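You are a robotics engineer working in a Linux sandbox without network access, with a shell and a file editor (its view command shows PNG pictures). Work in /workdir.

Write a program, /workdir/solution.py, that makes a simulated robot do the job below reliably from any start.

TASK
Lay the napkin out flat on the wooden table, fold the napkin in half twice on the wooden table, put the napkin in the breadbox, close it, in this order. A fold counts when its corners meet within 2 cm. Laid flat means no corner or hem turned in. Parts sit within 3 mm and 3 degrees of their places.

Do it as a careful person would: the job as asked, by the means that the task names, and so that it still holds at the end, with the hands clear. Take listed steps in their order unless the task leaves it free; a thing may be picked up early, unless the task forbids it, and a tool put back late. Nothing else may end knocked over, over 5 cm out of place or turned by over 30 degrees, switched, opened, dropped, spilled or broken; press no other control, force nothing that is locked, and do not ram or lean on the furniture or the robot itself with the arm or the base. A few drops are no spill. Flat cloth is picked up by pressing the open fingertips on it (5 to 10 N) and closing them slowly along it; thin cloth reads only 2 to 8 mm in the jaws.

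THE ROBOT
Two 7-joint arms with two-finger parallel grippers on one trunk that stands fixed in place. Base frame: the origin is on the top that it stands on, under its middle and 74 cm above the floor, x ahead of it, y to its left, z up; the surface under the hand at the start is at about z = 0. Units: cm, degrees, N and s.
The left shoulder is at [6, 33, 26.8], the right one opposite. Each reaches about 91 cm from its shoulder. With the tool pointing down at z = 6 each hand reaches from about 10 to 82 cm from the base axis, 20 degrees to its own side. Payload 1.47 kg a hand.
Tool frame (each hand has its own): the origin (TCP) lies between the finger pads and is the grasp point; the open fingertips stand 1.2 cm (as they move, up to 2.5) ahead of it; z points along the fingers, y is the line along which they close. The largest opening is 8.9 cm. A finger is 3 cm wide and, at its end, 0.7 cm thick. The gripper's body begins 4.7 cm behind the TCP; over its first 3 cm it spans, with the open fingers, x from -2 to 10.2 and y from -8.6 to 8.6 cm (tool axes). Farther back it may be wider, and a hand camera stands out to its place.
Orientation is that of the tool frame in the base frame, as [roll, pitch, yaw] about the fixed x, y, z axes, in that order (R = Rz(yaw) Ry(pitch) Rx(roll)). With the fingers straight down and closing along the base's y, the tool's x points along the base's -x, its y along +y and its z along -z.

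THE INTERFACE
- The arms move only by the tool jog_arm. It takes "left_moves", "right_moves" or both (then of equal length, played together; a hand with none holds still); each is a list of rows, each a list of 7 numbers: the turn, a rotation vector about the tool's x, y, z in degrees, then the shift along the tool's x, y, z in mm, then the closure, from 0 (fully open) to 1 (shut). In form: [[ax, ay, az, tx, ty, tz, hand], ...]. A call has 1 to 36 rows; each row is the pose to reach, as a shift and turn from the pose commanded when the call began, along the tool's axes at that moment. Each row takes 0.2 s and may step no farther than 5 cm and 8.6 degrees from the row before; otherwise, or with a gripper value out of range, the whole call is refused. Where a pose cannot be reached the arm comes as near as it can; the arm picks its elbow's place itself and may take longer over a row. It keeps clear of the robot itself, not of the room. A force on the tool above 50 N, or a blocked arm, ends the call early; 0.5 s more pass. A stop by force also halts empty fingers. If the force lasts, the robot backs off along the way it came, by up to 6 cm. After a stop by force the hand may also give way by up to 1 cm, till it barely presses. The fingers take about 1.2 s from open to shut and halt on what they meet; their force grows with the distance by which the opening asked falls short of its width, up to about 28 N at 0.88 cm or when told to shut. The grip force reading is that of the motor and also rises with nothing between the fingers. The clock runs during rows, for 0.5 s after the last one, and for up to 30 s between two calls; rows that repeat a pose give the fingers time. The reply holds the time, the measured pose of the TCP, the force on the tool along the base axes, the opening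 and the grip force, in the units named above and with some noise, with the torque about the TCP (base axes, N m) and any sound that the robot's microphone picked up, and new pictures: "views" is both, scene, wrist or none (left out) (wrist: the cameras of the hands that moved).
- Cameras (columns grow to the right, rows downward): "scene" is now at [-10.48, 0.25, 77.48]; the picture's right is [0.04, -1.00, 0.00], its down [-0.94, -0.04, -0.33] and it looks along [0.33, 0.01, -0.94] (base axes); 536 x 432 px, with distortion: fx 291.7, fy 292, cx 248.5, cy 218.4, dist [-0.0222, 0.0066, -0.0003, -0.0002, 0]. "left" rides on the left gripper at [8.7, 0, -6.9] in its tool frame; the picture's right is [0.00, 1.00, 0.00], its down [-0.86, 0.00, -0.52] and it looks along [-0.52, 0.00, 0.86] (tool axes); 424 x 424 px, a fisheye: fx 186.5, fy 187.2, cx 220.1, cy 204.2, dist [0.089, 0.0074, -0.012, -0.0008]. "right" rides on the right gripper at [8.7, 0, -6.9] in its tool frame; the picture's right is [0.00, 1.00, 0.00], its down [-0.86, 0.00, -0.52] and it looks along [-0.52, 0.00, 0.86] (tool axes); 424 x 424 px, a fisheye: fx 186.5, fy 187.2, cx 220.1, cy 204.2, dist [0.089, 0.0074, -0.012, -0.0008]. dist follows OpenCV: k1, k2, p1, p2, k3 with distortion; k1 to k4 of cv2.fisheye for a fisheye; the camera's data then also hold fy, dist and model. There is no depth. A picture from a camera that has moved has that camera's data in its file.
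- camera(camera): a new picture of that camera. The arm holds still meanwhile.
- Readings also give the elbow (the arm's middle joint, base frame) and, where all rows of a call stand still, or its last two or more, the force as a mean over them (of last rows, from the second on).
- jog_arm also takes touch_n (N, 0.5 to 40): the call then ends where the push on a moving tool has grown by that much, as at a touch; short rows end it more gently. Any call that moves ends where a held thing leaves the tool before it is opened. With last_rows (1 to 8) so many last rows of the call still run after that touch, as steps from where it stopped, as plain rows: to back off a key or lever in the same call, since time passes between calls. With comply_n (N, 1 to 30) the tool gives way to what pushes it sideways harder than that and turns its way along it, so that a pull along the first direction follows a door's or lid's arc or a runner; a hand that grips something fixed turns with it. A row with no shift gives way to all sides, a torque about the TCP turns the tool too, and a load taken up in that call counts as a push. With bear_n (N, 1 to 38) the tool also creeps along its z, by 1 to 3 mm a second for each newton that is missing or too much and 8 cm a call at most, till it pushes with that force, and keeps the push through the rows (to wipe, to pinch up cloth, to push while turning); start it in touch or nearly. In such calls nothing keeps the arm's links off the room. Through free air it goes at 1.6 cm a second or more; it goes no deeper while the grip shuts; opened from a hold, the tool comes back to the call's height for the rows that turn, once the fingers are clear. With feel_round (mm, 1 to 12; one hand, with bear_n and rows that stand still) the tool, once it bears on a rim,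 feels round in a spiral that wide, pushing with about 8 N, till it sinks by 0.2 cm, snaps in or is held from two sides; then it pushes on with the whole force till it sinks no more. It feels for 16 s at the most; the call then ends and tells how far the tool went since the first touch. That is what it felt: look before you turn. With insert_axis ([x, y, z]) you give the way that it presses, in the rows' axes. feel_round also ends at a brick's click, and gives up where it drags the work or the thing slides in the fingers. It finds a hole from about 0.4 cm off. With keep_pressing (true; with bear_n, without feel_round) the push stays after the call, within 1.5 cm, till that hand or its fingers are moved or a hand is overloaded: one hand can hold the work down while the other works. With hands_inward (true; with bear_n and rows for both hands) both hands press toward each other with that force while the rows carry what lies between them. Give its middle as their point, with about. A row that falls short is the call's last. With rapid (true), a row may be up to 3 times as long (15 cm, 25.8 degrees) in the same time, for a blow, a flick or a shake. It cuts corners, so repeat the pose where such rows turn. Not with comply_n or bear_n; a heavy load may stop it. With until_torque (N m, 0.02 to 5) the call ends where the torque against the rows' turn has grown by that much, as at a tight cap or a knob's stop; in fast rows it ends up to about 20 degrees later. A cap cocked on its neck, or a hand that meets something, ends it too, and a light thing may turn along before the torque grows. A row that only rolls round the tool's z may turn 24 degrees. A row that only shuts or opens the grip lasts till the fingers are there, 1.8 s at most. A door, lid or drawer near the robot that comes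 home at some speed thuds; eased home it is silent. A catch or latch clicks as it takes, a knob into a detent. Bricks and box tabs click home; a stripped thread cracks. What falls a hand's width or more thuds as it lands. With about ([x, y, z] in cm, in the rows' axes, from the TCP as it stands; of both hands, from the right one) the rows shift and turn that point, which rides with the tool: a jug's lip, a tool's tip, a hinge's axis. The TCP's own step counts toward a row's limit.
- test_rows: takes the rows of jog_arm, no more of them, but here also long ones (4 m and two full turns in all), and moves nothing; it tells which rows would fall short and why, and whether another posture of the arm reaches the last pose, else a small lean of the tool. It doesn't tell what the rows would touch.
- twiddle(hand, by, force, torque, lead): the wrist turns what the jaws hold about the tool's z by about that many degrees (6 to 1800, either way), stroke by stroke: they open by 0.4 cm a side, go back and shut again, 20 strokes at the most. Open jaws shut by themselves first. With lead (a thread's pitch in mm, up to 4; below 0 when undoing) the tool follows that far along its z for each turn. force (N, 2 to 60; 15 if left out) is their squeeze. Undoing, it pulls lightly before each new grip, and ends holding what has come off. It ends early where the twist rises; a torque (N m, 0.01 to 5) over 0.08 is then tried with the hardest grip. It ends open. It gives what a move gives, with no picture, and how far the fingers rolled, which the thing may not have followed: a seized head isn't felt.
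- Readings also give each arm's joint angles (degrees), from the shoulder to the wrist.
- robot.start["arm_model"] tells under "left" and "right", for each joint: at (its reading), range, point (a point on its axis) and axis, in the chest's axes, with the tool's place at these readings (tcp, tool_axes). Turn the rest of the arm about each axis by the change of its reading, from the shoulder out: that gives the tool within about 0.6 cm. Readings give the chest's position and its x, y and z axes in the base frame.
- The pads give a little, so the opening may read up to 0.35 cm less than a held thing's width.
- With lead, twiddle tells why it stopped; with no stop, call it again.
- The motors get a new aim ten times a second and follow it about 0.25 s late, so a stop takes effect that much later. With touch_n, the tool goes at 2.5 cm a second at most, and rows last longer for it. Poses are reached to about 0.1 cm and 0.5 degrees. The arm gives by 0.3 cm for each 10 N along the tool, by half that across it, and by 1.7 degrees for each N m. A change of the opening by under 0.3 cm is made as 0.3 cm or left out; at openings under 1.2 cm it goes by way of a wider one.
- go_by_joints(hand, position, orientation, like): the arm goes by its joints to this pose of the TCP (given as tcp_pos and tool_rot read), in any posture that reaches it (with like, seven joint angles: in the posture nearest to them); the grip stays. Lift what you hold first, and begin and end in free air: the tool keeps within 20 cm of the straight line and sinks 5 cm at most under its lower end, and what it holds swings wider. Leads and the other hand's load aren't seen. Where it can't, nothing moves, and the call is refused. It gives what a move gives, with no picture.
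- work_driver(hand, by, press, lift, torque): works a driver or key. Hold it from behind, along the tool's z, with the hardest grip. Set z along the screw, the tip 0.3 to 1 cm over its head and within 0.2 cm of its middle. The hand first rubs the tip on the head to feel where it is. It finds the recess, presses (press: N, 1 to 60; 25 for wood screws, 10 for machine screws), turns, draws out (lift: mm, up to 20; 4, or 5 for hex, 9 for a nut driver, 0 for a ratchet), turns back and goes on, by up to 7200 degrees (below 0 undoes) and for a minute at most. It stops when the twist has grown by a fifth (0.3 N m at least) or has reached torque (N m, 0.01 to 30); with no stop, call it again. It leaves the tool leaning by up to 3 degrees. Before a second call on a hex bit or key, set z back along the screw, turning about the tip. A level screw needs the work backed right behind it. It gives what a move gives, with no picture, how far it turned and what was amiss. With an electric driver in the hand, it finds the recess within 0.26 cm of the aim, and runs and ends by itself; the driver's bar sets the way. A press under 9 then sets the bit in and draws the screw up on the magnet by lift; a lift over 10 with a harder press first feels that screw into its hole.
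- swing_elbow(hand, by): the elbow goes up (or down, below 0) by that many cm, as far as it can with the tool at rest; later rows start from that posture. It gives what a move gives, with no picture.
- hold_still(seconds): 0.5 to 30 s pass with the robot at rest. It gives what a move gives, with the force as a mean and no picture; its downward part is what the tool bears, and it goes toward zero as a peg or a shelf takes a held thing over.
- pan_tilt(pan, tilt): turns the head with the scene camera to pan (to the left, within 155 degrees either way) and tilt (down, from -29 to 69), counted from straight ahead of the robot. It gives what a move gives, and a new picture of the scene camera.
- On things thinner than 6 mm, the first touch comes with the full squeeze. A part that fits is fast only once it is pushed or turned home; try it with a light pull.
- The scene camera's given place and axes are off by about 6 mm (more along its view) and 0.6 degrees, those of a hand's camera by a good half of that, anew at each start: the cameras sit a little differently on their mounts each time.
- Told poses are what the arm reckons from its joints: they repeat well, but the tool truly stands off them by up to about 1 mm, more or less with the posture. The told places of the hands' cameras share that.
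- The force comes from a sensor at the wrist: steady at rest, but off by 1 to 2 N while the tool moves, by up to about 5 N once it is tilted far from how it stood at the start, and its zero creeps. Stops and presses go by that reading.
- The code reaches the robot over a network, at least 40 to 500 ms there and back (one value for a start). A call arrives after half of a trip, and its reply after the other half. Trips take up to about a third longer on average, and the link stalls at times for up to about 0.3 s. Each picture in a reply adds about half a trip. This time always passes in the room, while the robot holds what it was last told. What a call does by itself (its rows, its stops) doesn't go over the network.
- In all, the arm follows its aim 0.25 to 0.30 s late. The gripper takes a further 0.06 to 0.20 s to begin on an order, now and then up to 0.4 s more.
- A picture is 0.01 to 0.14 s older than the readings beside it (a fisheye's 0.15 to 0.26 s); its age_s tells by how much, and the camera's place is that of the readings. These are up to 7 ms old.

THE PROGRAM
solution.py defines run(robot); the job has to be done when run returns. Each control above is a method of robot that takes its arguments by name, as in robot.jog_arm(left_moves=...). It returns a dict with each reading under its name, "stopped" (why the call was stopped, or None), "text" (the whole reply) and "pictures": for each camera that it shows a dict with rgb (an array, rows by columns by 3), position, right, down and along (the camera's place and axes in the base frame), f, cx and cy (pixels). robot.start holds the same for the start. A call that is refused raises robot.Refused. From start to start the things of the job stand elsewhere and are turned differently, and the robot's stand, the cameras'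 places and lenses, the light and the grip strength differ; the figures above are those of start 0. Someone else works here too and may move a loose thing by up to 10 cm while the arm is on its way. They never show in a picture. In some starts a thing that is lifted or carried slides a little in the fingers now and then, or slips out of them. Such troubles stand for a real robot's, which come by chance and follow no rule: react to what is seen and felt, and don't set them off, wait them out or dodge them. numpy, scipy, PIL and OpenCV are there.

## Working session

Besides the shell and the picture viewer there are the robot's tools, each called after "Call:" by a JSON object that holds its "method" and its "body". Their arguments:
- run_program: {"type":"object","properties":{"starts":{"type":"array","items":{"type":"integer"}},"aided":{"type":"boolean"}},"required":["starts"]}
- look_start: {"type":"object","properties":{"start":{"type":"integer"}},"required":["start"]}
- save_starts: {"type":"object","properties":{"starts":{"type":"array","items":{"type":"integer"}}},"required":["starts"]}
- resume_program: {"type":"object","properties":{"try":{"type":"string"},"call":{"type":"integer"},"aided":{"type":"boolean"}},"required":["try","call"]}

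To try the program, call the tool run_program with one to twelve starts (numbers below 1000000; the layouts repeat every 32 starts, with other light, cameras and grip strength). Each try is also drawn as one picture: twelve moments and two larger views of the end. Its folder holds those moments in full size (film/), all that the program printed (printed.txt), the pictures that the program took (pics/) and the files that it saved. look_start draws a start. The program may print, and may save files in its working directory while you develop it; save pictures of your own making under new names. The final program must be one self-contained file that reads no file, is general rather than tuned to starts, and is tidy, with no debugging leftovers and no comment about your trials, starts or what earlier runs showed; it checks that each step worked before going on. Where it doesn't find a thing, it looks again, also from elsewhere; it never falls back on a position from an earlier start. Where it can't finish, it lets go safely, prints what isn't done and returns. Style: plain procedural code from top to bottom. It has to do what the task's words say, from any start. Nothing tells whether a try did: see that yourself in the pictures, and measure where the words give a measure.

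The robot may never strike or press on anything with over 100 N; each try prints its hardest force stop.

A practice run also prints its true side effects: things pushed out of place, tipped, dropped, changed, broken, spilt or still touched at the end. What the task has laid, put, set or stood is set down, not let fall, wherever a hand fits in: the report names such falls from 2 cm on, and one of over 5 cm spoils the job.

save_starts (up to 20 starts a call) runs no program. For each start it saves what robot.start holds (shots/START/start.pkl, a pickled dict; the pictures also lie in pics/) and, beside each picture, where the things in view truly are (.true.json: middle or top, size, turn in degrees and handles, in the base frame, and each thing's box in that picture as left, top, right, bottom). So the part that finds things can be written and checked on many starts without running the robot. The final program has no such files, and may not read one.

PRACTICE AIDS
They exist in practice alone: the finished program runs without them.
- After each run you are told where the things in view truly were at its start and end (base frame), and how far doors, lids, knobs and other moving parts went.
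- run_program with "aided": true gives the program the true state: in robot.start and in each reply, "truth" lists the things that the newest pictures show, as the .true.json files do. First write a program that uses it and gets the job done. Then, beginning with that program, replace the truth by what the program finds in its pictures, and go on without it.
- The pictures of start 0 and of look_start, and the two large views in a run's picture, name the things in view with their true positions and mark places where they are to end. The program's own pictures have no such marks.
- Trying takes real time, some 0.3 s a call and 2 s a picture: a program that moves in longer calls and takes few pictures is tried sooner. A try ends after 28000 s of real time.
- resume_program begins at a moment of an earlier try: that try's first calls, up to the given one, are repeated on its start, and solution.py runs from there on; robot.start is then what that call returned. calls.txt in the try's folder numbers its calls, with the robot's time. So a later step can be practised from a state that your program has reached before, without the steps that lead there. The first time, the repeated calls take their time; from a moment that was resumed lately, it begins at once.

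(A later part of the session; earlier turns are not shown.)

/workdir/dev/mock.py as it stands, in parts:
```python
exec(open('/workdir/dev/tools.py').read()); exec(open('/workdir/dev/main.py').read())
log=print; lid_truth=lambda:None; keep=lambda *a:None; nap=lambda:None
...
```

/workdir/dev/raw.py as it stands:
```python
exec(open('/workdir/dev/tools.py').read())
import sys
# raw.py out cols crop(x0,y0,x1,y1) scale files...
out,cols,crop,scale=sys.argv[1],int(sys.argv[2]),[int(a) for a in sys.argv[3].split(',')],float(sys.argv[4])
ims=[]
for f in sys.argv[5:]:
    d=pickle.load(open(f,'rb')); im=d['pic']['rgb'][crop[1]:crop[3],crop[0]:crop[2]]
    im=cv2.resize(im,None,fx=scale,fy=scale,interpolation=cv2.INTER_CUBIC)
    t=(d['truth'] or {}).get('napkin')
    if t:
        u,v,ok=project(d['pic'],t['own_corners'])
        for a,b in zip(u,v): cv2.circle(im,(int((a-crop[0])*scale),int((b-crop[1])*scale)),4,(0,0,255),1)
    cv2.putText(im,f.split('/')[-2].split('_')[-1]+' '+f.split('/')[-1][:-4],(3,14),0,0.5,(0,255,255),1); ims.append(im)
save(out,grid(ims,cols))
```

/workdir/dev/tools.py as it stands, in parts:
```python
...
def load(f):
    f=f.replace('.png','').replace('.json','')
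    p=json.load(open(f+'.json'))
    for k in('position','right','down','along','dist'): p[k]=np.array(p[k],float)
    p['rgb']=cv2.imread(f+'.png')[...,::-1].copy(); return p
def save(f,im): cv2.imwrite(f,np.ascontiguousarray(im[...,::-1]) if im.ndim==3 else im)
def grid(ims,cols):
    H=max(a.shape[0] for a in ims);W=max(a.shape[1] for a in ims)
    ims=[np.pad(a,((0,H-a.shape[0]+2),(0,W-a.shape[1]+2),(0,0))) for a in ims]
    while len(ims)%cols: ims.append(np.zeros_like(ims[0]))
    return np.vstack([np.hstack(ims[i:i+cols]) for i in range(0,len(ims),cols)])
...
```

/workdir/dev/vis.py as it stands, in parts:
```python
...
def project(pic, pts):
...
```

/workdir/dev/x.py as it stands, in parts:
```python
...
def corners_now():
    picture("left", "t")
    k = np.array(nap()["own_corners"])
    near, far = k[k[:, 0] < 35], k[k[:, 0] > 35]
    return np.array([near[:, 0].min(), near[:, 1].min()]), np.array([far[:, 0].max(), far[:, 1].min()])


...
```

```bash
cd /workdir/runs/028_start0; sed 's/joint angles.*//' log.txt | cut -c1-170; python ../../dev/raw.py /tmp/a.png 6 60,40,380,300 1.0 $(ls $PWD/k*.pkl)
```

```text
     napkin [[17.7, 8.5, 0.1], [50.2, 10.4, 0.2], [51.4, 9.1, 0.1], [17.9, 8.4, 0.1]] 0.51 0.9 apart [ 0.2  1.8 32.4 32.6 33.5 33.7]
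=== trial 28 4.5
[pinch] call=6 t=224.2 real=-0
     left [  46.1   13.2    2.8 -117.8   -3.5   -4.7] force=[0.8, -0.6, 6.2] grip_width=0.31 
     right [ 23.1  12.9   2.8 -62.1   2.8  -5.7] force=[-1.7, -0.9, 5.5] grip_width=0.28 
     napkin [[21.4, 10.5, 0.9], [47.2, 11.9, 0.1], [47.8, 9.1, 0.9], [21.3, 10.0, 0.4]] 0.46 2.4 apart [ 0.7  3.  25.9 26.  26.4 26.5]
[up] call=8 t=226.0 real=17
     left [  45.8   13.4    8.3 -117.9   -3.1   -5. ] force=[-0.2, 0.2, -0.9] grip_width=0.25 
     right [ 23.1  12.7   8.4 -62.1   2.8  -5.7] force=[-0.1, 0.2, -0.4] grip_width=0.28 
     napkin [[23.5, 10.3, 3.1], [46.1, 11.8, 4.3], [45.2, 8.4, 3.1], [23.5, 11.2, 2.6]] 0.41 7.9 apart [ 1.   3.7 21.8 21.9 22.7 22.7]
     napkin [[18.6, 7.8, 0.1], [50.8, 9.8, 0.5], [50.8, 8.5, 0.2], [21.6, 10.7, 0.1]] 0.46 2.0 apart [ 1.3  4.2 29.2 29.3 32.2 32.3]
=== trial 0 4.5
[pinch] call=19 t=244.9 real=103
     left [ 44.9  10.7   2.8 -89.4  -0.6  -6.1] force=[1.6, -0.4, 5.9] grip_width=1.12 
     right [ 24.5  10.3   2.8 -89.9   0.1  -6.4] force=[-2.0, -0.5, 7.1] grip_width=0.31 
     napkin [[23.0, 7.8, 0.4], [47.2, 9.5, 1.2], [47.4, 8.1, 0.1], [22.8, 11.9, 0.1]] 0.43 2.5 apart [ 1.8  4.1 24.3 24.4 24.5 24.9]
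[up] call=21 t=246.7 real=119
     left [ 44.6  10.8   8.4 -89.5  -0.2  -6.4] force=[-0.5, -0.1, -0.6] grip_width=1.12 
     right [ 24.4  10.1   8.4 -89.9   0.2  -6.2] force=[0.1, 0.0, -0.4] grip_width=0.28 
     napkin [[23.6, 7.8, 4.5], [45.6, 9.6, 3.2], [49.0, 7.7, 0.2], [24.1, 12.4, 3.4]] 0.41 7.8 apart [ 4.8  4.9 21.7 22.1 25.5 25.8]
     napkin [[19.0, 8.6, 0.1], [49.3, 10.9, 0.3], [50.2, 7.7, 0.2], [22.5, 12.2, 0.1]] 0.44 3.4 apart [ 3.3  5.  26.8 28.1 30.4 31.2]
=== trial 15 4.5
[pinch] call=32 t=264.6 real=208
     left [  44.5   11.     2.8 -104.8   -1.9   -5.7] force=[1.3, 0.1, 7.7] grip_width=0.67 
     right [ 24.7  12.1   2.8 -74.8   1.4  -6.2] force=[-1.8, -1.9, 9.6] grip_width=0.45 
     napkin [[22.3, 10.1, 0.9], [46.2, 11.6, 0.1], [46.2, 8.1, 0.7], [23.5, 13.6, 0.0]] 0.4 3.4 apart [ 3.6  3.8 22.8 23.4 24.  24. ]
[up] call=34 t=266.4 real=224
     left [  44.3   11.1    8.3 -104.9   -1.5   -6. ] force=[-0.2, -0.2, -0.8] grip_width=0.28 
     right [ 24.7  11.9   8.4 -75.    1.4  -5.9] force=[0.1, -0.2, -0.3] grip_width=0.25 
     napkin [[22.9, 9.6, 4.2], [45.4, 11.9, 4.6], [44.8, 8.5, 2.5], [24.6, 13.1, 3.3]] 0.37 8.5 apart [ 4.   4.  20.7 20.9 22.  22.6]
     napkin [[18.7, 9.3, 0.1], [50.0, 10.6, 0.4], [49.4, 8.4, 0.1], [23.1, 12.9, 0.1]] 0.43 3.7 apart [ 2.3  5.7 26.7 27.  30.7 31.3]
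=== trial -28 4.5
[pinch] call=46 t=292.5 real=324
     left [ 44.6  10.8   2.9 -61.7   2.3  -5. ] force=[0.8, 1.6, 8.5] grip_width=0.95 
     right [ 24.1  11.9   2.8 242.1  -3.   -5.9] force=[-1.1, 0.4, 6.1] grip_width=0.28 
     napkin [[20.3, 9.9, 0.1], [46.9, 10.0, 1.3], [48.3, 8.8, 0.6], [23.0, 12.7, 0.0]] 0.37 3.0 apart [ 2.   3.9 24.1 25.6 26.6 28. ]
[up] call=48 t=294.4 real=339
     left [ 44.3  10.8   8.5 -61.9   2.9  -5.2] force=[-0.2, 0.3, -0.7] grip_width=0.81 
     right [ 24.1  11.7   8.3 242.1  -2.9  -5.6] force=[-0.1, -0.6, -0.3] grip_width=0.28 
     napkin [[20.7, 8.8, 4.6], [46.9, 9.8, 5.0], [47.0, 8.5, 3.5], [23.2, 12.1, 5.2]] 0.32 8.3 apart [ 2.   4.2 23.8 24.1 26.2 26.3]
     napkin [[19.3, 8.0, 0.1], [50.6, 11.0, 0.6], [49.1, 8.6, 0.1], [23.1, 12.5, 0.1]] 0.4 3.3 apart [ 2.9  5.9 26.3 27.5 29.8 31.4]
=== trial 0 5.1
[pinch] call=60 t=319.3 real=433
     left [ 44.2  10.7   2.9 -90.2  -0.7  -6. ] force=[1.5, -0.1, 7.5] grip_width=0.39 
     right [ 25.9  10.5   2.8 -90.   -0.3  -6.4] force=[0.5, -0.5, 6.3] grip_width=0.53 
     napkin [[24.4, 8.0, 0.1], [45.9, 10.7, 1.0], [45.4, 8.6, 0.0], [23.8, 13.5, 0.2]] 0.35 3.6 apart [ 2.4  5.5 21.  21.7 22.1 22.3]
[up] call=62 t=321.8 real=454
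     left [ 43.9  10.8   8.4 -90.3  -0.1  -6.3] force=[-0.2, -0.1, -1.1] grip_width=0.36 
     right [ 25.8  10.3   8.3 -90.   -0.1  -6.1] force=[0.1, -0.1, 0.0] grip_width=0.28 
     napkin [[24.9, 7.5, 5.0], [45.9, 11.0, 4.7], [45.0, 8.8, 4.7], [24.0, 13.1, 4.8]] 0.31 8.9 apart [ 2.4  5.7 20.1 21.3 21.4 22. ]
     napkin [[22.1, 7.8, 0.1], [50.4, 10.9, 0.8], [50.1, 8.7, 0.1], [23.3, 14.2, 0.7]] 0.37 4.3 apart [ 2.3  6.5 27.3 27.4 28.  28.5]
=== trial 28 4.0
[pinch] call=73 t=340.7 real=539
     left [  45.4   12.6    3.  -117.9   -3.2   -5.1] force=[0.9, -0.8, 6.1] grip_width=0.53 
     right [ 27.   12.    2.8 -61.4   2.9  -5.5] force=[-1.3, -0.8, 6.8] grip_width=0.31 
     napkin [[25.0, 10.4, 0.1], [47.7, 12.2, 1.1], [47.8, 9.8, 0.1], [25.3, 14.9, 0.4]] 0.33 3.8 apart [ 2.6  4.5 22.6 22.8 22.8 23.1]
[up] call=75 t=343.1 real=557
     left [  45.2   12.7    8.4 -118.    -2.7   -5.3] force=[-0.5, 0.2, -1.1] grip_width=0.28 
     right [ 27.   11.8   8.4 -61.5   3.   -5.2] force=[0.2, -0.3, -0.4] grip_width=0.31 
     napkin [[26.2, 10.9, 3.3], [47.9, 12.2, 5.0], [46.5, 9.1, 4.8], [25.4, 14.7, 6.0]] 0.29 9.3 apart [ 3.4  4.7 20.4 21.8 21.9 22.7]
     napkin [[21.4, 8.6, 0.1], [51.0, 10.3, 0.8], [50.3, 9.5, 0.1], [25.4, 14.6, 0.1]] 0.36 4.2 apart [ 1.3  7.2 25.4 26.  28.9 29.7]
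=== trial 45 4.5
[pinch] call=86 t=361.3 real=644
     left [  46.4   14.6    2.9 -134.9   -4.7   -3.8] force=[0.2, -1.3, 7.4] grip_width=0.45 
     right [ 26.   14.    2.8 -45.1   4.2  -4.6] force=[-0.8, -1.9, 7.4] grip_width=0.48 
     napkin [[25.7, 10.1, 0.5], [48.5, 13.9, 1.1], [48.4, 13.6, 0.3], [25.6, 15.4, 0.0]] 0.32 3.2 apart [ 0.9  5.3 22.9 23.  23.  23.1]
[up] call=88 t=363.4 real=667
     left [  46.2   14.8    8.4 -134.9   -4.2   -4.1] force=[-0.2, -0.3, -0.6] grip_width=0.31 
     right [ 25.9  13.9   8.3 -45.1   4.3  -4.5] force=[0.2, -0.2, -0.4] grip_width=0.25 
     napkin [[26.6, 9.8, 5.0], [48.2, 14.4, 6.5], [48.1, 14.1, 5.7], [25.3, 13.9, 3.2]] 0.3 8.7 apart [ 0.9  4.7 21.9 22.1 22.9 23.1]
     napkin [[22.3, 6.9, 1.0], [50.9, 11.0, 0.8], [50.2, 11.1, 0.1], [24.7, 14.5, 0.1]] 0.38 2.8 apart [ 1.   8.  25.7 26.4 28.2 28.9]
```

View /tmp/a.png

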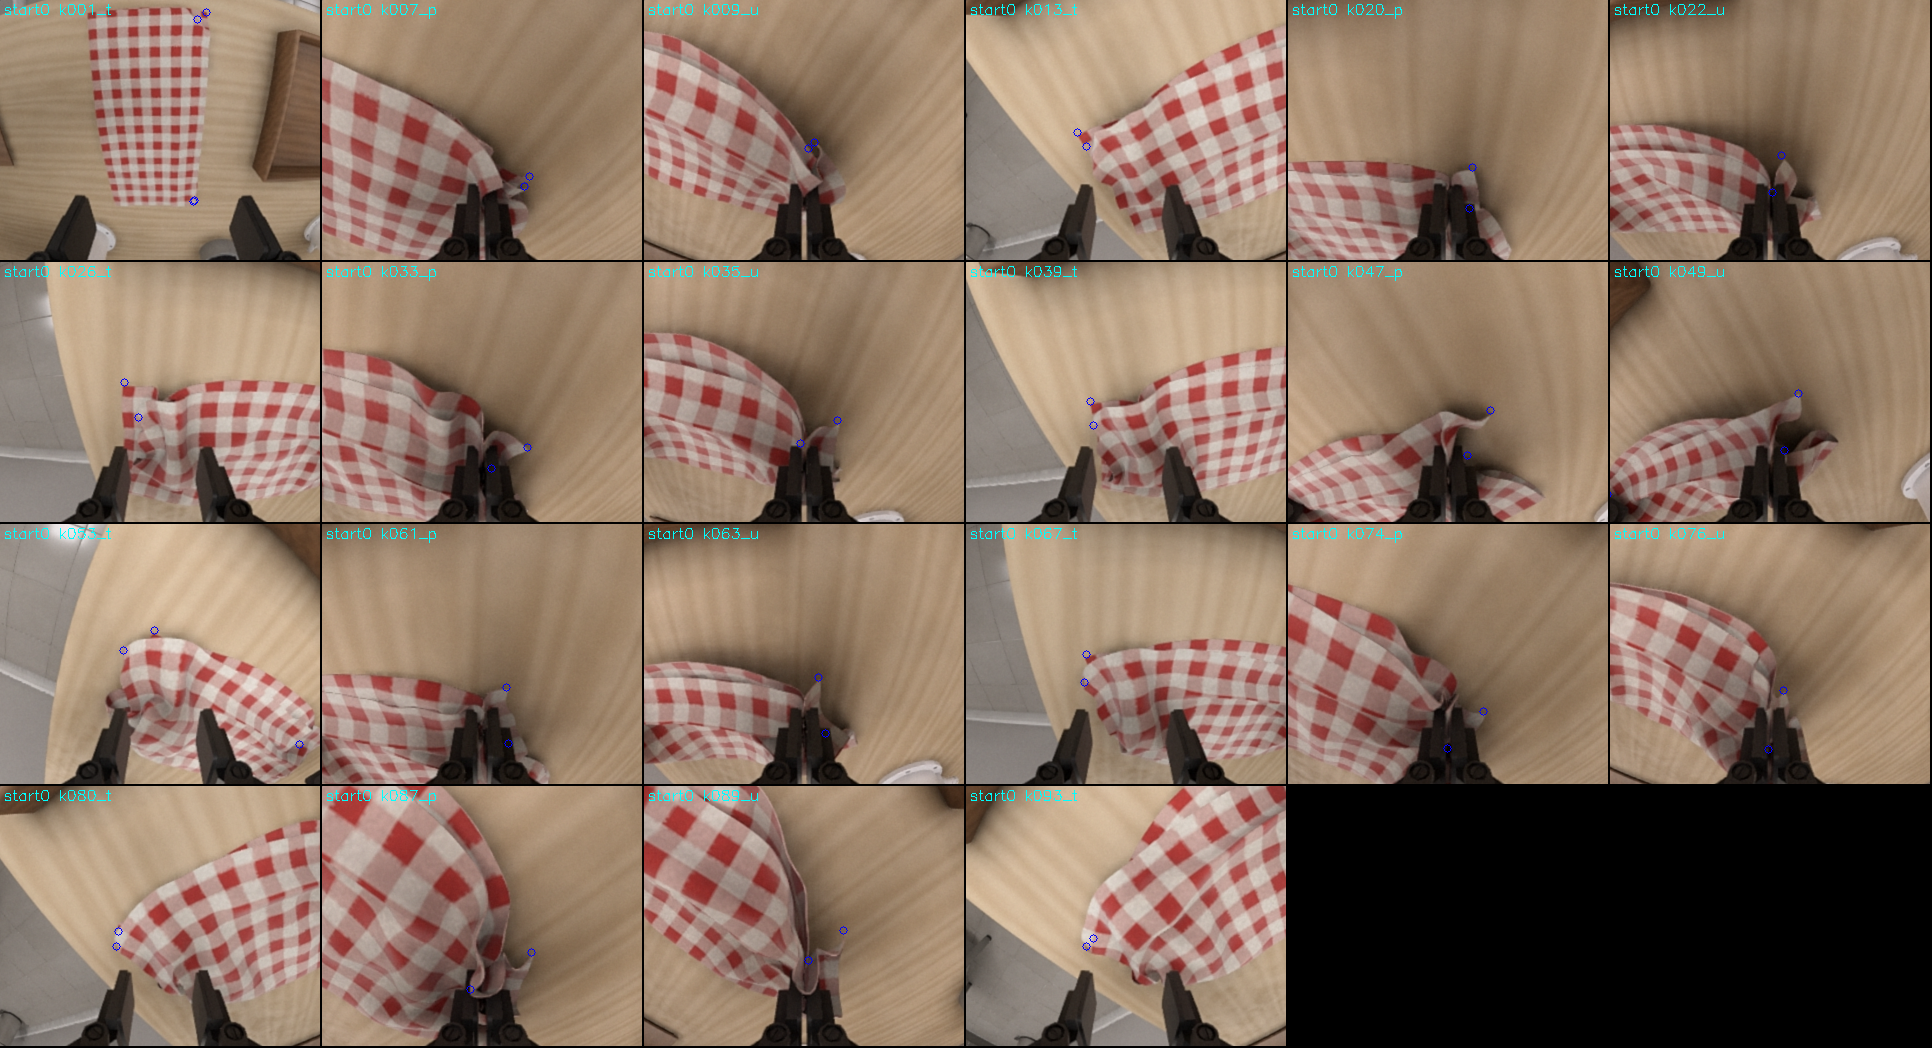

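```bash
cd /workdir/runs; for r in 018 019 020 021 022 025; do echo "=== $r"; sed 's/joint angles.*//' ${r}_start0/log.txt | cut -c1-190; done
```

```text
=== 018
[u01] call=3 t=146.7 real=-0
     napkin [[17.8, 5.5, 0.1], [51.3, 6.8, 1.0], [52.0, 39.7, 0.1], [18.2, 39.0, 0.3]] 0.99 1.0 apart [32.9 33.5 33.5 33.8 46.2 48.4]
   rect {45: [51.8, 39.7], 135: [18.0, 39.6], -135: [17.6, 5.4], -45: [51.7, 5.6]} yaw 0 sides [33.8 34.2 34.1 34.1] short [0.8 0.3 0.2 0.9] area 1156 dent 0.6
[ridge] call=8 t=159.8 real=17
     left [50.2 22.6  2.6 -0.1 -0.6  0.2] force=[-1.6, 0.2, 8.0] grip_width=0.28 
     right [19.7 22.7  2.6  0.1 -0.2 -0.5] force=[0.5, -0.5, 7.4] grip_width=0.2 
     napkin [[18.0, 7.6, 0.1], [51.5, 9.2, 1.0], [53.3, 35.8, 0.1], [19.0, 37.5, 0.3]] 0.86 2.0 apart [26.7 29.9 33.6 34.3 43.1 45.2]
[hang] call=11 t=163.0 real=34
     left [50.1 23.1 19.6 -0.1  0.5 -0.3] force=[-0.6, 0.3, -0.6] grip_width=0.28 
     right [19.8 23.1 19.6  0.1  0.2  0.3] force=[0.1, -0.1, -0.4] grip_width=0.2 
     napkin [[18.8, 23.3, 1.1], [52.1, 22.2, 3.4], [53.0, 23.4, 2.5], [19.1, 24.4, 2.0]] 0.09 18.5 apart [ 1.5  1.7 33.1 33.4 33.9 34.2]
[down] call=14 t=167.2 real=58
     left [50.3  7.7  3.6  0.4 -0.1  0.2] force=[-0.4, -0.3, 1.6] grip_width=0.28 
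     right [19.8  7.8  3.5  0.6  0.2  0.3] force=[0.0, -0.1, 0.0] grip_width=0.2 
     napkin [[18.3, 21.3, 0.4], [52.6, 20.7, 0.1], [53.0, 21.7, 0.4], [19.0, 22.3, 0.2]] 0.46 2.9 apart [ 1.1  1.2 33.6 34.  34.3 34.7]
[half] call=21 t=176.2 real=85
     napkin [[18.3, 21.3, 0.4], [52.4, 20.9, 0.1], [52.9, 21.9, 0.4], [19.0, 22.3, 0.2]] 0.47 2.7 apart [ 1.2  1.2 33.4 33.9 34.1 34.6]
   rect {45: [53.1, 21.3], 135: [18.3, 23.1], -135: [18.0, 6.6], -45: [52.6, 5.8]} yaw -1 sides [34.8 16.5 34.6 15.6] short [ 0.2  1.  -0.8  0.8] area 556 dent 0.6
[ridge] call=26 t=189.6 real=122
     left [35.9 20.3  2.7 88.8 -0.3 -0.1] force=[-0.8, -0.3, 5.9] grip_width=1.12 
     right [ 35.4   8.2   2.7 -91.4  -0.   -0.3] force=[-0.6, 0.0, 6.6] grip_width=0.28 
     napkin [[20.4, 21.2, 0.4], [51.2, 20.7, 0.1], [51.5, 21.7, 0.1], [21.2, 22.2, 0.2]] 0.44 2.8 apart [ 1.   1.3 30.  30.3 30.8 31.1]
[hang] call=29 t=193.1 real=146
     left [29.9 20.4 19.6 91.2  0.4  0.1] force=[-1.1, 0.4, -0.3] grip_width=1.12 
     right [ 29.9   8.1  19.5 -89.2  -0.1   0.3] force=[0.0, 0.0, -0.4] grip_width=0.25 
     napkin [[26.3, 16.5, 0.3], [38.9, 8.6, 0.1], [30.3, 21.0, 1.4], [27.4, 21.9, 2.8]] 0.13 18.5 apart [ 3.3  6.1  6.1 14.9 15.1 17.8]
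[down] call=32 t=197.3 real=175
     left [45.3 20.4  3.4 91.2 -0.1 -0.4] force=[-0.2, 0.3, -0.5] grip_width=1.12 
     right [ 45.2   8.2   3.4 -89.1   0.2  -0.1] force=[-0.1, 0.0, 0.2] grip_width=0.25 
     napkin [[28.2, 16.3, 0.5], [40.0, 8.4, 0.1], [33.8, 21.1, 0.1], [30.7, 21.9, 0.1]] 0.26 3.9 apart [ 3.2  6.1  7.4 14.1 14.2 16.4]
[quarter] call=39 t=207.6 real=211
     napkin [[28.1, 16.5, 0.6], [40.0, 8.4, 0.1], [33.8, 21.1, 0.1], [30.7, 22.0, 0.1]] 0.27 3.8 apart [ 3.2  6.1  7.3 14.1 14.4 16.5]
   rect {45: [46.5, 23.1], 135: [29.1, 22.7], -135: [30.1, 2.3], -45: [46.4, 4.5]} yaw 2 sides [17.4 20.4 16.5 18.6] short [-0.1  2.   1.5  2.3] area 316 dent 1.9
=== 019
variant (35.5, 5, 0, 0, 8, 1.8, 7) width 1.12 1.12
     napkin [[20.8, 23.1, 0.5], [51.3, 22.2, 0.1], [50.4, 24.0, 0.1], [22.1, 24.1, 0.3]] 0.45 4.8 apart [ 1.7  2.  28.3 29.3 29.6 30.5]
variant (35.5, 3.5, 0, 0, 6, 1.8, 7) width 0.2 0.2
     napkin [[21.2, 23.7, 0.5], [52.1, 21.9, 0.1], [51.3, 23.8, 0.1], [22.7, 24.7, 0.3]] 0.46 4.5 apart [ 1.8  2.1 28.6 29.5 30.1 31. ]
variant (35.5, 7.5, 0, 0, 10, 1.8, 7) width 0.39 0.39
     napkin [[24.9, 25.1, 0.5], [50.3, 23.4, 0.1], [49.4, 25.2, 0.1], [26.5, 25.2, 0.3]] 0.41 6.3 apart [ 1.6  2.  22.9 23.9 24.5 25.5]
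=== 020
variant (35.5, 7.5, 0, 0, 10, 1.8, 7) width 1.15 [-1.1, -1.1, 6.3]
     napkin [[21.9, 23.5, 0.5], [49.6, 23.5, 0.1], [49.4, 24.6, 0.1], [23.0, 24.3, 0.3]] 0.43 3.1 apart [ 1.1  1.4 26.4 26.6 27.5 27.7]
variant (44, 7.5, 0, 0, 10, 1.8, 7) width 1.01 [-0.9, 0.0, 6.1]
     napkin [[20.3, 22.4, 0.4], [48.2, 22.8, 0.1], [47.9, 24.1, 0.1], [21.3, 23.3, 0.3]] 0.42 3.6 apart [ 1.3  1.3 26.6 26.9 27.7 27.9]
variant (28.4, 7.5, 0, 0, 10, 1.8, 7) width 0.36 [-0.2, 0.3, 7.7]
     napkin [[24.4, 23.2, 1.3], [50.6, 23.2, 0.1], [50.4, 24.6, 0.1], [24.8, 23.1, 1.2]] 0.42 2.9 apart [ 0.4  1.4 25.7 25.8 26.1 26.2]
variant (39.8, 7.5, 0, 0, 10, 1.8, 7) width 0.73 [0.0, -0.7, 6.5]
     napkin [[24.2, 24.8, 0.6], [49.1, 24.1, 0.1], [46.1, 26.3, 0.1], [25.7, 25.6, 0.4]] 0.39 3.5 apart [ 1.7  3.7 20.4 22.  23.4 24.9]
variant (32.1, 7.5, 0, 0, 10, 1.8, 7) width 0.36 [-0.6, -0.2, 7.6]
     napkin [[27.3, 24.3, 0.8], [50.5, 24.0, 0.1], [49.3, 26.2, 0.1], [28.9, 24.9, 1.1]] 0.37 3.5 apart [ 1.7  2.5 20.5 21.6 22.1 23.2]
variant (46.5, 7.5, 0, 0, 10, 1.8, 7) width 0.31 [-0.3, -0.2, 6.8]
     napkin [[24.9, 24.7, 0.5], [48.6, 23.6, 0.1], [47.8, 24.8, 0.2], [26.6, 25.6, 0.8]] 0.38 2.8 apart [ 1.4  1.9 21.2 22.1 22.9 23.7]
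variant (36.0, 8.6, 0, 0, 10, 1.8, 7) width 0.56 [0.1, -0.6, 6.3]
     napkin [[28.0, 25.8, 0.8], [48.1, 25.3, 0.1], [46.4, 27.4, 0.4], [29.7, 26.2, 0.7]] 0.38 3.6 apart [ 1.7  2.7 16.7 18.4 18.5 20.1]
variant (43.3, 8.6, 0, 0, 10, 1.8, 7) width 0.59 [-0.8, 0.3, 6.9]
     napkin [[25.4, 25.4, 0.8], [46.5, 23.9, 0.6], [46.1, 25.9, 0.6], [26.8, 26.1, 0.6]] 0.36 3.0 apart [ 1.6  2.  19.3 19.8 20.7 21.2]
variant (29.5, 8.6, 0, 0, 10, 1.8, 7) width 1.09 [-0.2, 0.7, 8.5]
     napkin [[27.2, 23.8, 1.3], [48.3, 24.6, 0.1], [46.4, 26.9, 0.1], [28.2, 23.3, 2.1]] 0.35 3.5 apart [ 1.4  3.  18.7 19.5 20.2 21.1]
variant (38.5, 6.3, 0, 0, 10, 1.8, 7) width 0.31 [-0.8, -0.1, 8.6]
     napkin [[27.6, 25.9, 0.6], [48.0, 25.5, 0.1], [45.4, 28.0, 0.1], [28.8, 26.0, 1.5]] 0.38 4.6 apart [ 1.5  3.6 16.8 17.9 19.3 20.4]
variant (33.3, 6.3, 0, 0, 10, 1.8, 7) width 0.28 [0.0, -0.7, 7.0]
     napkin [[28.3, 26.0, 1.2], [48.1, 25.2, 0.1], [46.6, 27.6, 0.1], [30.2, 26.0, 1.2]] 0.37 3.0 apart [ 1.9  2.8 16.5 18.  18.4 19.8]
variant (45.2, 6.3, 0, 0, 10, 1.8, 7) width 0.95 [0.1, 0.3, 8.5]
     napkin [[24.4, 25.4, 0.7], [47.9, 24.3, 0.1], [47.7, 26.3, 0.1], [26.3, 26.2, 0.3]] 0.37 3.5 apart [ 2.   2.1 21.4 21.7 23.3 23.5]
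=== 021
/workdir/runs/021_start0 1798303740.9232771
variant -25 5.5 2.6
[ridge] call=5 t=189.1 real=-0
     left [36.  19.4  2.7 64.5 -0.7  0.3] force=[-1.1, 0.0, 8.1] grip_width=0.25 
     right [ 35.4   8.3   2.7 -91.    0.1  -0.3] force=[-0.6, 0.8, 7.7] grip_width=0.31 
     napkin [[20.8, 21.0, 0.4], [51.2, 19.7, 0.1], [51.1, 21.5, 0.1], [22.4, 22.0, 0.2]] 0.42 2.9 apart [ 1.8  1.9 28.7 28.9 30.3 30.4]
[hang] call=9 t=193.7 real=41
     left [30.  19.4 20.  79.1  0.4 -0.3] force=[-0.9, -0.2, -0.1] grip_width=0.25 
     right [ 29.9   8.   20.  -88.8  -0.3  -0. ] force=[-0.1, 0.0, -0.5] grip_width=0.31 
     napkin [[27.2, 20.0, 2.0], [30.4, 19.3, 1.6], [31.4, 22.9, 3.3], [28.2, 18.7, 4.4]] 0.09 19.8 apart [2.9 3.3 3.6 4.1 5.3 5.4]
[down] call=12 t=198.2 real=82
     left [45.3 19.5  3.5 79.1 -0.3 -0.3] force=[-0.4, -0.3, -0.3] grip_width=0.25 
     right [ 45.2   8.    3.3 -88.7   0.4   0.1] force=[0.0, 0.1, 0.2] grip_width=0.31 
     napkin [[29.6, 20.6, 1.5], [30.5, 18.3, 0.1], [32.7, 23.5, 0.1], [32.0, 19.5, 1.2]] 0.25 3.3 apart [2.2 2.7 2.8 4.2 4.5 5.6]
[quarter] call=19 t=208.3 real=118
     napkin [[29.5, 20.6, 1.6], [30.4, 18.3, 0.1], [32.7, 23.5, 0.1], [31.9, 19.5, 1.2]] 0.26 3.4 apart [2.2 2.7 2.9 4.2 4.6 5.7]
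   rect {45: [46.2, 24.1], 135: [28.6, 23.0], -135: [30.3, 4.9], -45: [47.5, 6.0]} yaw 4 sides [17.6 18.2 17.2 18.2] short [0.5 1.4 0.5 1.4] area 307 dent 2.0
1798303903.2594233
=== 022
/workdir/runs/022_start0 1798303946.8481748
variant 40 5.5 2.9
[ridge] call=5 t=190.0 real=-0
     left [ 35.9  19.    2.7 129.3  -0.8   0.2] force=[-1.5, 0.0, 9.4] grip_width=0.2 
     right [ 35.5   8.3   2.7 -90.9  -0.1  -0.9] force=[-0.4, 1.4, 6.0] grip_width=0.53 
     napkin [[19.7, 20.7, 0.5], [50.9, 19.8, 0.1], [51.1, 21.0, 0.1], [20.8, 22.1, 0.3]] 0.42 2.3 apart [ 1.2  1.8 30.2 30.3 31.2 31.4]
[hang] call=9 t=194.8 real=45
     left [ 29.9  19.1  20.  112.   -0.1   0.8] force=[0.1, 3.9, -1.0] grip_width=0.2 
     right [ 30.2   8.   20.1 -89.2   0.2  -0.3] force=[-0.3, -4.3, -0.3] grip_width=0.28 
     napkin [[27.4, 23.0, 3.3], [31.4, 18.3, 1.2], [36.4, 18.8, 3.2], [27.8, 24.1, 4.7]] 0.08 19.7 apart [ 1.8  5.4  6.5  7.7  9.9 10.2]
[down] call=12 t=199.2 real=86
     left [ 45.3  19.4   3.4 111.1  -0.5   0. ] force=[-2.9, 1.6, 3.2] grip_width=0.2 
     right [ 45.2   8.2   3.6 -88.2   0.3  -0.2] force=[1.4, -0.9, 1.7] grip_width=0.28 
     napkin [[31.8, 23.1, 0.2], [33.4, 16.5, 0.1], [37.0, 16.5, 0.1], [31.9, 23.9, 0.1]] 0.24 3.2 apart [0.8 3.6 6.8 7.6 8.4 9. ]
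[quarter] call=19 t=210.6 real=129
     napkin [[31.7, 23.1, 0.1], [33.4, 16.5, 0.1], [37.0, 16.5, 0.1], [31.8, 23.9, 0.1]] 0.25 2.9 apart [0.8 3.6 6.8 7.6 8.5 9. ]
   rect {45: [47.4, 24.1], 135: [31.2, 24.5], -135: [30.0, 5.7], -45: [46.1, 5.3]} yaw -3 sides [16.3 18.9 16.1 18.9] short [1.5 1.  0.3 1.1] area 298 dent 1.1
1798304115.3709712
=== 025
[u01] call=3 t=146.7 real=-0
     napkin [[17.8, 5.5, 0.1], [51.3, 6.8, 1.0], [52.0, 39.7, 0.1], [18.2, 39.0, 0.3]] 0.99 1.0 apart [32.9 33.5 33.5 33.8 46.2 48.4]
   rect {45: [51.9, 39.7], 135: [18.0, 39.6], -135: [17.6, 5.4], -45: [51.7, 5.6]} yaw 0 sides [33.9 34.2 34.1 34.1] short [0.7 0.4 0.3 0.9] area 1154 dent 0.5
[ridge] call=8 t=159.6 real=33
     left [50.2 22.7  2.6  0.4 -0.5  0.1] force=[0.3, 0.5, 7.4] grip_width=0.36 
     right [19.7 22.7  2.6  0.1  0.3 -0.6] force=[-0.5, 0.4, 6.4] grip_width=0.31 
     napkin [[17.8, 8.6, 0.1], [51.5, 9.7, 1.0], [52.4, 36.9, 0.1], [18.2, 36.4, 0.4]] 0.85 2.8 apart [27.2 27.8 33.7 34.2 42.7 44.7]
   SHORT right 0.6246799180380302 [ 19.6  37.1  20.5   0.1  -2.5 -12.8] [ 19.6  37.   19.9  -0.1  -2.5 -12. ] ["left joints allow a turn about the tool's z of: [170.0, -180.0]", "right joint
[hang] call=10 t=163.4 real=62
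     left [50.2 37.  20.1 -0.1  0.5 -0.3] force=[0.0, 0.0, -0.9] grip_width=0.2 
     right [ 19.6  37.   19.9  -0.1  -2.5 -12. ] force=[0.2, 0.1, -0.3] grip_width=0.31 
     napkin [[18.1, 36.0, 3.0], [51.5, 35.4, 3.9], [52.5, 36.8, 3.5], [18.6, 37.1, 3.8]] 0.09 20.3 apart [ 1.4  1.8 32.9 33.4 33.9 34.4]
[down] call=12 t=168.2 real=96
     left [ 50.3  12.1   3.7   0.6  -0.1 -25.3] force=[0.2, 0.4, -0.6] grip_width=0.2 
     right [ 19.7  12.1   3.6   0.3   0.1 -25.5] force=[-0.2, 0.1, 0.0] grip_width=0.31 
     napkin [[17.7, 27.1, 0.5], [50.9, 25.9, 0.1], [52.5, 27.1, 0.4], [18.3, 26.8, 0.6]] 0.47 3.8 apart [ 0.7  2.  32.6 33.2 34.2 34.8]
[half] call=20 t=178.7 real=130
     napkin [[17.7, 27.1, 0.5], [50.9, 25.9, 0.1], [52.5, 27.1, 0.4], [18.3, 26.8, 0.6]] 0.5 1.9 apart [ 0.7  2.  32.6 33.2 34.2 34.8]
   rect {45: [52.5, 27.3], 135: [17.6, 27.5], -135: [17.7, 11.6], -45: [52.3, 10.4]} yaw 0 sides [34.9 15.9 34.7 16.9] short [ 0.7 -0.   0.3  0.2] area 573 dent 0.9
[ridge] call=25 t=192.2 real=163
     left [35.3 25.5  2.8 89.8 -0.5  6. ] force=[0.0, 0.9, 5.3] grip_width=0.39 
     right [ 35.2  13.1   2.8 -90.4  -0.3  -6.4] force=[-0.8, -0.4, 7.6] grip_width=0.48 
     napkin [[20.2, 27.2, 0.5], [48.3, 26.0, 0.1], [49.5, 27.3, 0.5], [21.3, 27.0, 0.5]] 0.42 2.8 apart [ 1.1  1.8 27.  28.1 28.2 29.3]
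[hang] call=27 t=195.7 real=190
     left [27.  21.5 20.2 90.3  0.7  8.1] force=[-0.7, 0.2, -1.3] grip_width=0.28 
     right [ 27.    8.6  20.  -89.5   0.1  -7.6] force=[0.3, 0.0, -0.3] grip_width=0.48 
     napkin [[26.7, 21.2, 0.8], [27.9, 22.3, 3.7], [29.1, 23.2, 3.7], [25.5, 22.2, 3.4]] 0.06 20.2 apart [1.5 2.4 3.  3.3 3.7 4.3]
[down] call=29 t=200.4 real=230
     left [50.  21.4  4.  90.5 17.4  8. ] force=[-0.8, 0.6, -0.5] grip_width=0.28 
     right [ 50.    8.8   3.9 -90.   18.   -8.1] force=[0.2, -0.1, -0.1] grip_width=0.48 
     napkin [[32.6, 21.3, 0.6], [36.0, 22.6, 1.1], [36.5, 23.8, 0.1], [35.1, 22.1, 1.5]] 0.24 3.9 apart [1.1 1.6 2.6 2.8 3.7 4.7]
[quarter] call=36 t=210.7 real=266
     napkin [[32.6, 21.2, 0.6], [36.0, 22.6, 1.1], [36.5, 23.8, 0.1], [35.1, 22.1, 1.5]] 0.26 2.6 apart [1.1 1.6 2.6 2.8 3.7 4.7]
   rect {45: [51.6, 23.6], 135: [32.8, 23.5], -135: [34.2, 6.2], -45: [51.6, 6.5]} yaw 2 sides [18.8 17.3 17.4 17.1] short [0.1 1.2 0.4 0.7] area 306 dent 1.5
```

```bash
cd /workdir/runs/025_start0; python ../../dev/raw.py /tmp/a.png 3 40,0,400,320 1.7 $(ls $PWD/k*.pkl | tail -n 6)
```

```text
(no output)
```

View /tmp/a.png

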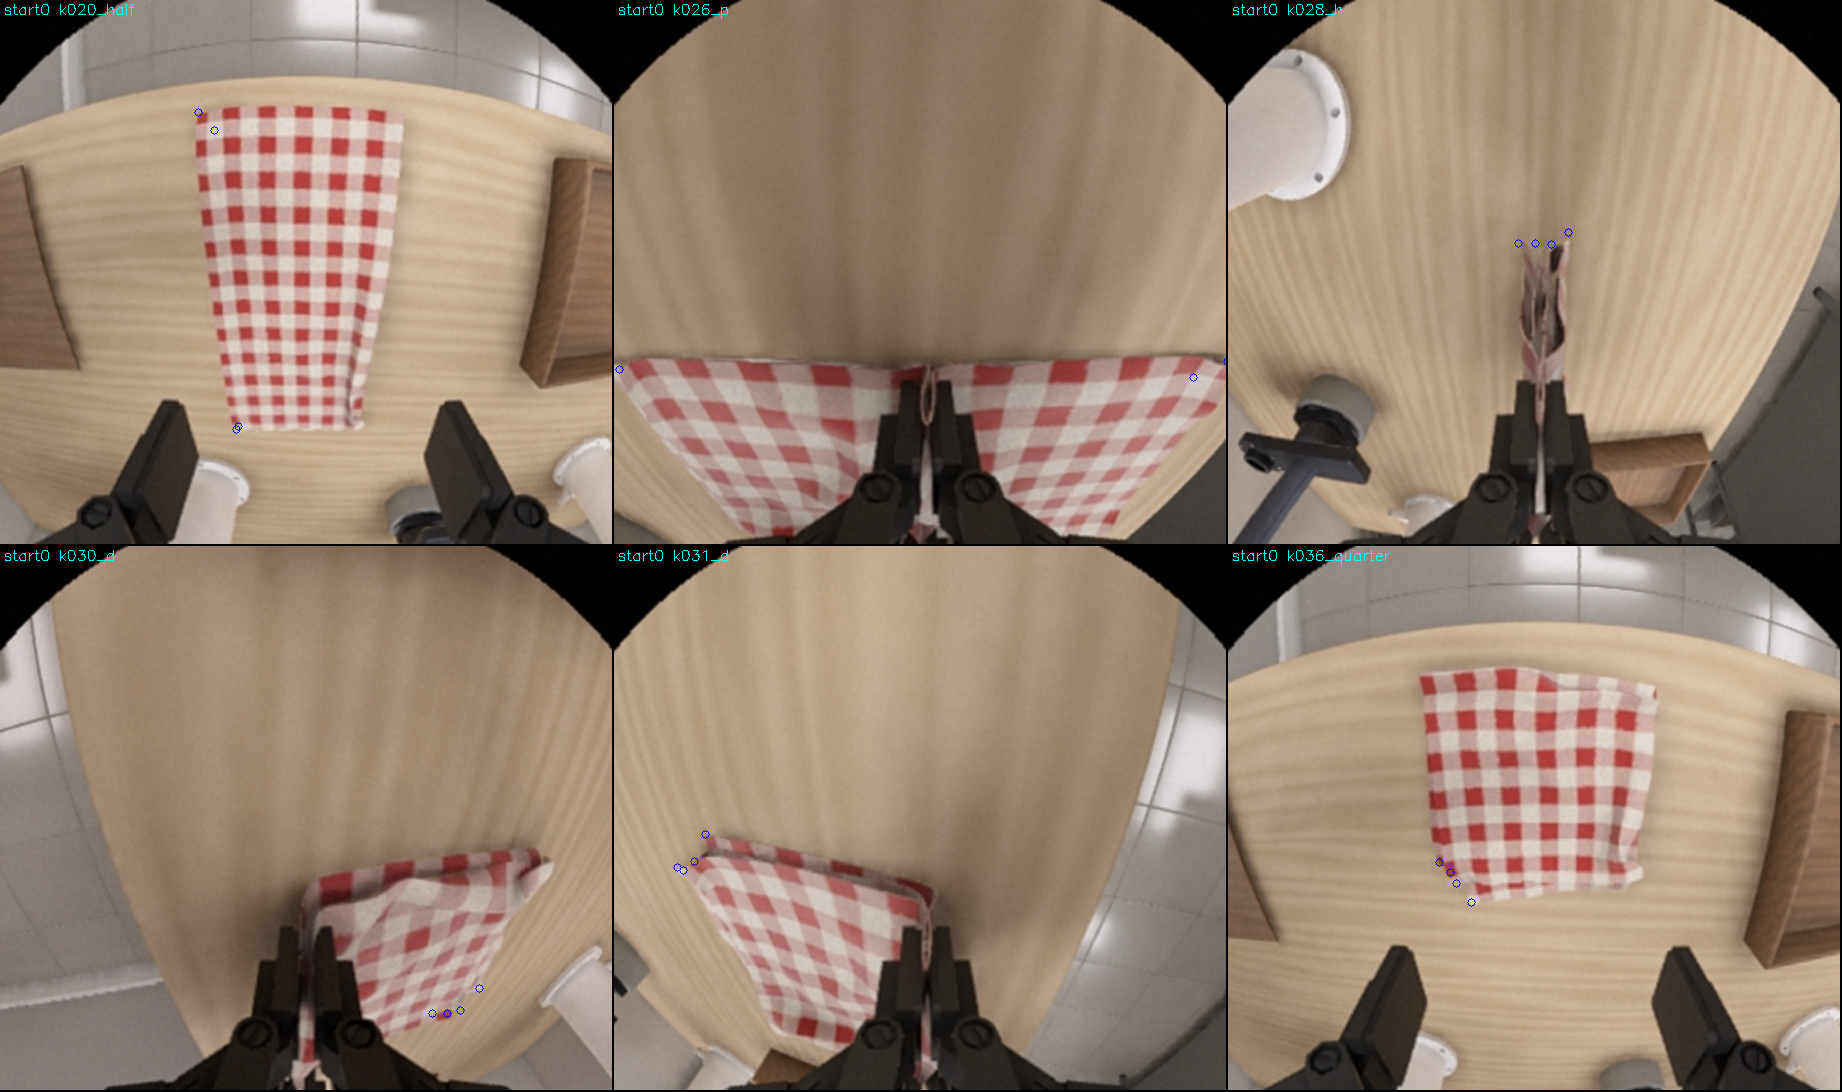

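```bash
cd /workdir/runs; grep -h "napkin \[\[" 014_start0/log.txt | cut -c1-140 | head -30; echo; for f in */log.txt; do grep -H "napkin \[\[" $f | awk -F']] ' '{split($2,a," "); if (a[1]>0.93) print}' | cut -c1-140; done | sort -u | head -60; ls 014_start0/*.pkl
```

```text
015_start0/log.txt:     napkin [[17.8, 5.5, 0.1], [51.3, 6.8, 1.0], [52.0, 39.7, 0.1], [18.2, 39.0, 0.3]] 0.99 1.0 apart [32.9 33.5 33.5 33.
015_start0/log.txt:     napkin [[18.5, 6.7, 0.5], [50.6, 6.8, 1.0], [52.0, 39.6, 0.1], [18.2, 39.0, 0.4]] 0.99 1.0 apart [32.1 32.3 32.8 33.
016_start0/log.txt:     napkin [[17.8, 5.7, 0.0], [51.4, 6.8, 1.0], [52.0, 39.7, 0.1], [18.2, 39.0, 0.3]] 0.99 1.0 apart [32.9 33.3 33.6 33.
016_start0/log.txt:     napkin [[19.1, 7.1, 0.0], [49.8, 8.3, 0.8], [52.0, 39.7, 0.1], [18.2, 39.0, 0.4]] 0.98 2.0 apart [30.7 31.5 31.9 33.
016_start0/log.txt:     napkin [[20.3, 8.2, 0.0], [48.9, 9.2, 1.0], [52.0, 39.7, 0.1], [18.2, 39.0, 0.4]] 0.96 2.2 apart [28.6 30.7 30.9 33.
016_start0/log.txt:     napkin [[21.1, 9.0, 0.0], [48.4, 9.7, 1.0], [52.1, 39.5, 0.1], [18.3, 39.0, 0.4]] 0.95 2.1 apart [27.3 30.  30.1 33.
017_start0/log.txt:     napkin [[17.8, 5.5, 0.1], [51.3, 6.8, 1.0], [52.0, 39.7, 0.1], [18.2, 39.0, 0.3]] 0.99 1.0 apart [32.9 33.5 33.5 33.
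017_start0/log.txt:     napkin [[20.6, 8.5, 0.2], [49.3, 8.6, 1.0], [52.0, 39.7, 0.1], [18.2, 39.0, 0.4]] 0.97 1.3 apart [28.7 30.6 31.2 33.
018_start0/log.txt:     napkin [[17.8, 5.5, 0.1], [51.3, 6.8, 1.0], [52.0, 39.7, 0.1], [18.2, 39.0, 0.3]] 0.99 1.0 apart [32.9 33.5 33.5 33.
025_start0/log.txt:     napkin [[17.8, 5.5, 0.1], [51.3, 6.8, 1.0], [52.0, 39.7, 0.1], [18.2, 39.0, 0.3]] 0.99 1.0 apart [32.9 33.5 33.5 33.
026_start0/log.txt:     napkin [[17.8, 5.5, 0.1], [51.3, 6.8, 1.0], [52.0, 39.7, 0.1], [18.2, 39.0, 0.3]] 0.99 1.0 apart [32.9 33.5 33.5 33.
026_start0/log.txt:     napkin [[18.4, 5.0, 0.1], [52.8, 5.2, 0.8], [52.5, 39.2, 0.1], [18.6, 38.6, 0.4]] 0.97 0.8 apart [33.6 33.9 34.  34.
027_start0/log.txt:     napkin [[18.4, 5.0, 0.1], [52.8, 5.2, 0.8], [52.5, 39.2, 0.1], [18.6, 38.6, 0.4]] 0.97 0.8 apart [33.6 33.9 34.  34.
027_start0/log.txt:     napkin [[20.9, 8.3, 0.1], [50.0, 7.9, 1.0], [52.7, 39.0, 0.1], [18.8, 38.5, 0.4]] 0.96 1.5 apart [29.1 30.3 31.2 33.
014_start0/k004_mount.pkl
014_start0/k005_mount.pkl
014_start0/k007_zone.pkl
014_start0/k010_zone.pkl
014_start0/k013_u14.pkl
014_start0/k022_u15.pkl
014_start0/k031_u16.pkl
014_start0/k040_u17.pkl
014_start0/k055_u18.pkl
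014_start0/k065_last.pkl
```

```bash
cd /workdir/runs; cat > ../dev/tip.py <<'E'
exec(open('/workdir/dev/tools.py').read())
import sys
# tip.py out cols half scale file:corner...
out,cols,half,scale=sys.argv[1],int(sys.argv[2]),int(sys.argv[3]),float(sys.argv[4])
ims=[]
for a in sys.argv[5:]:
    f,i=a.split(':'); d=pickle.load(open(f,'rb')); k=np.array(d['truth']['napkin']['own_corners'])
    u,v,ok=project(d['pic'],k); 
    for j in i:
        cu,cv=int(u[int(j)]),int(v[int(j)])
        im=np.pad(d['pic']['rgb'],((300,300),(300,300),(0,0)))[cv-half+300:cv+half+300,cu-half+300:cu+half+300]
        im=cv2.resize(im,None,fx=scale,fy=scale,interpolation=cv2.INTER_CUBIC)
        for n,(a_,b_) in enumerate(zip(u,v)):
            p=(int((a_-cu+half+.5)*scale),int((b_-cv+half+.5)*scale)); cv2.circle(im,p,3,(0,0,255),1); cv2.putText(im,str(n),p,0,0.4,(0,0,255),1)
        cv2.putText(im,f.split('/')[-2][:3]+' '+f.split('/')[-1][:-4]+' z=%.1f'%k[int(j),2],(3,14),0,0.5,(0,255,255),1); ims.append(im)
save(out,grid(ims,cols))
E
python ../dev/tip.py /tmp/a.png 4 36 6 026_start0/k003_u01.pkl:1 026_start0/k011_u02.pkl:13 027_start0/k029_Aend.pkl:1 028_start0/k001_t.pkl:1 028_start0/k013_t.pkl:1 028_start0/k067_t.pkl:1 028_start0/k093_t.pkl:1
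```

```text
(no output)
```

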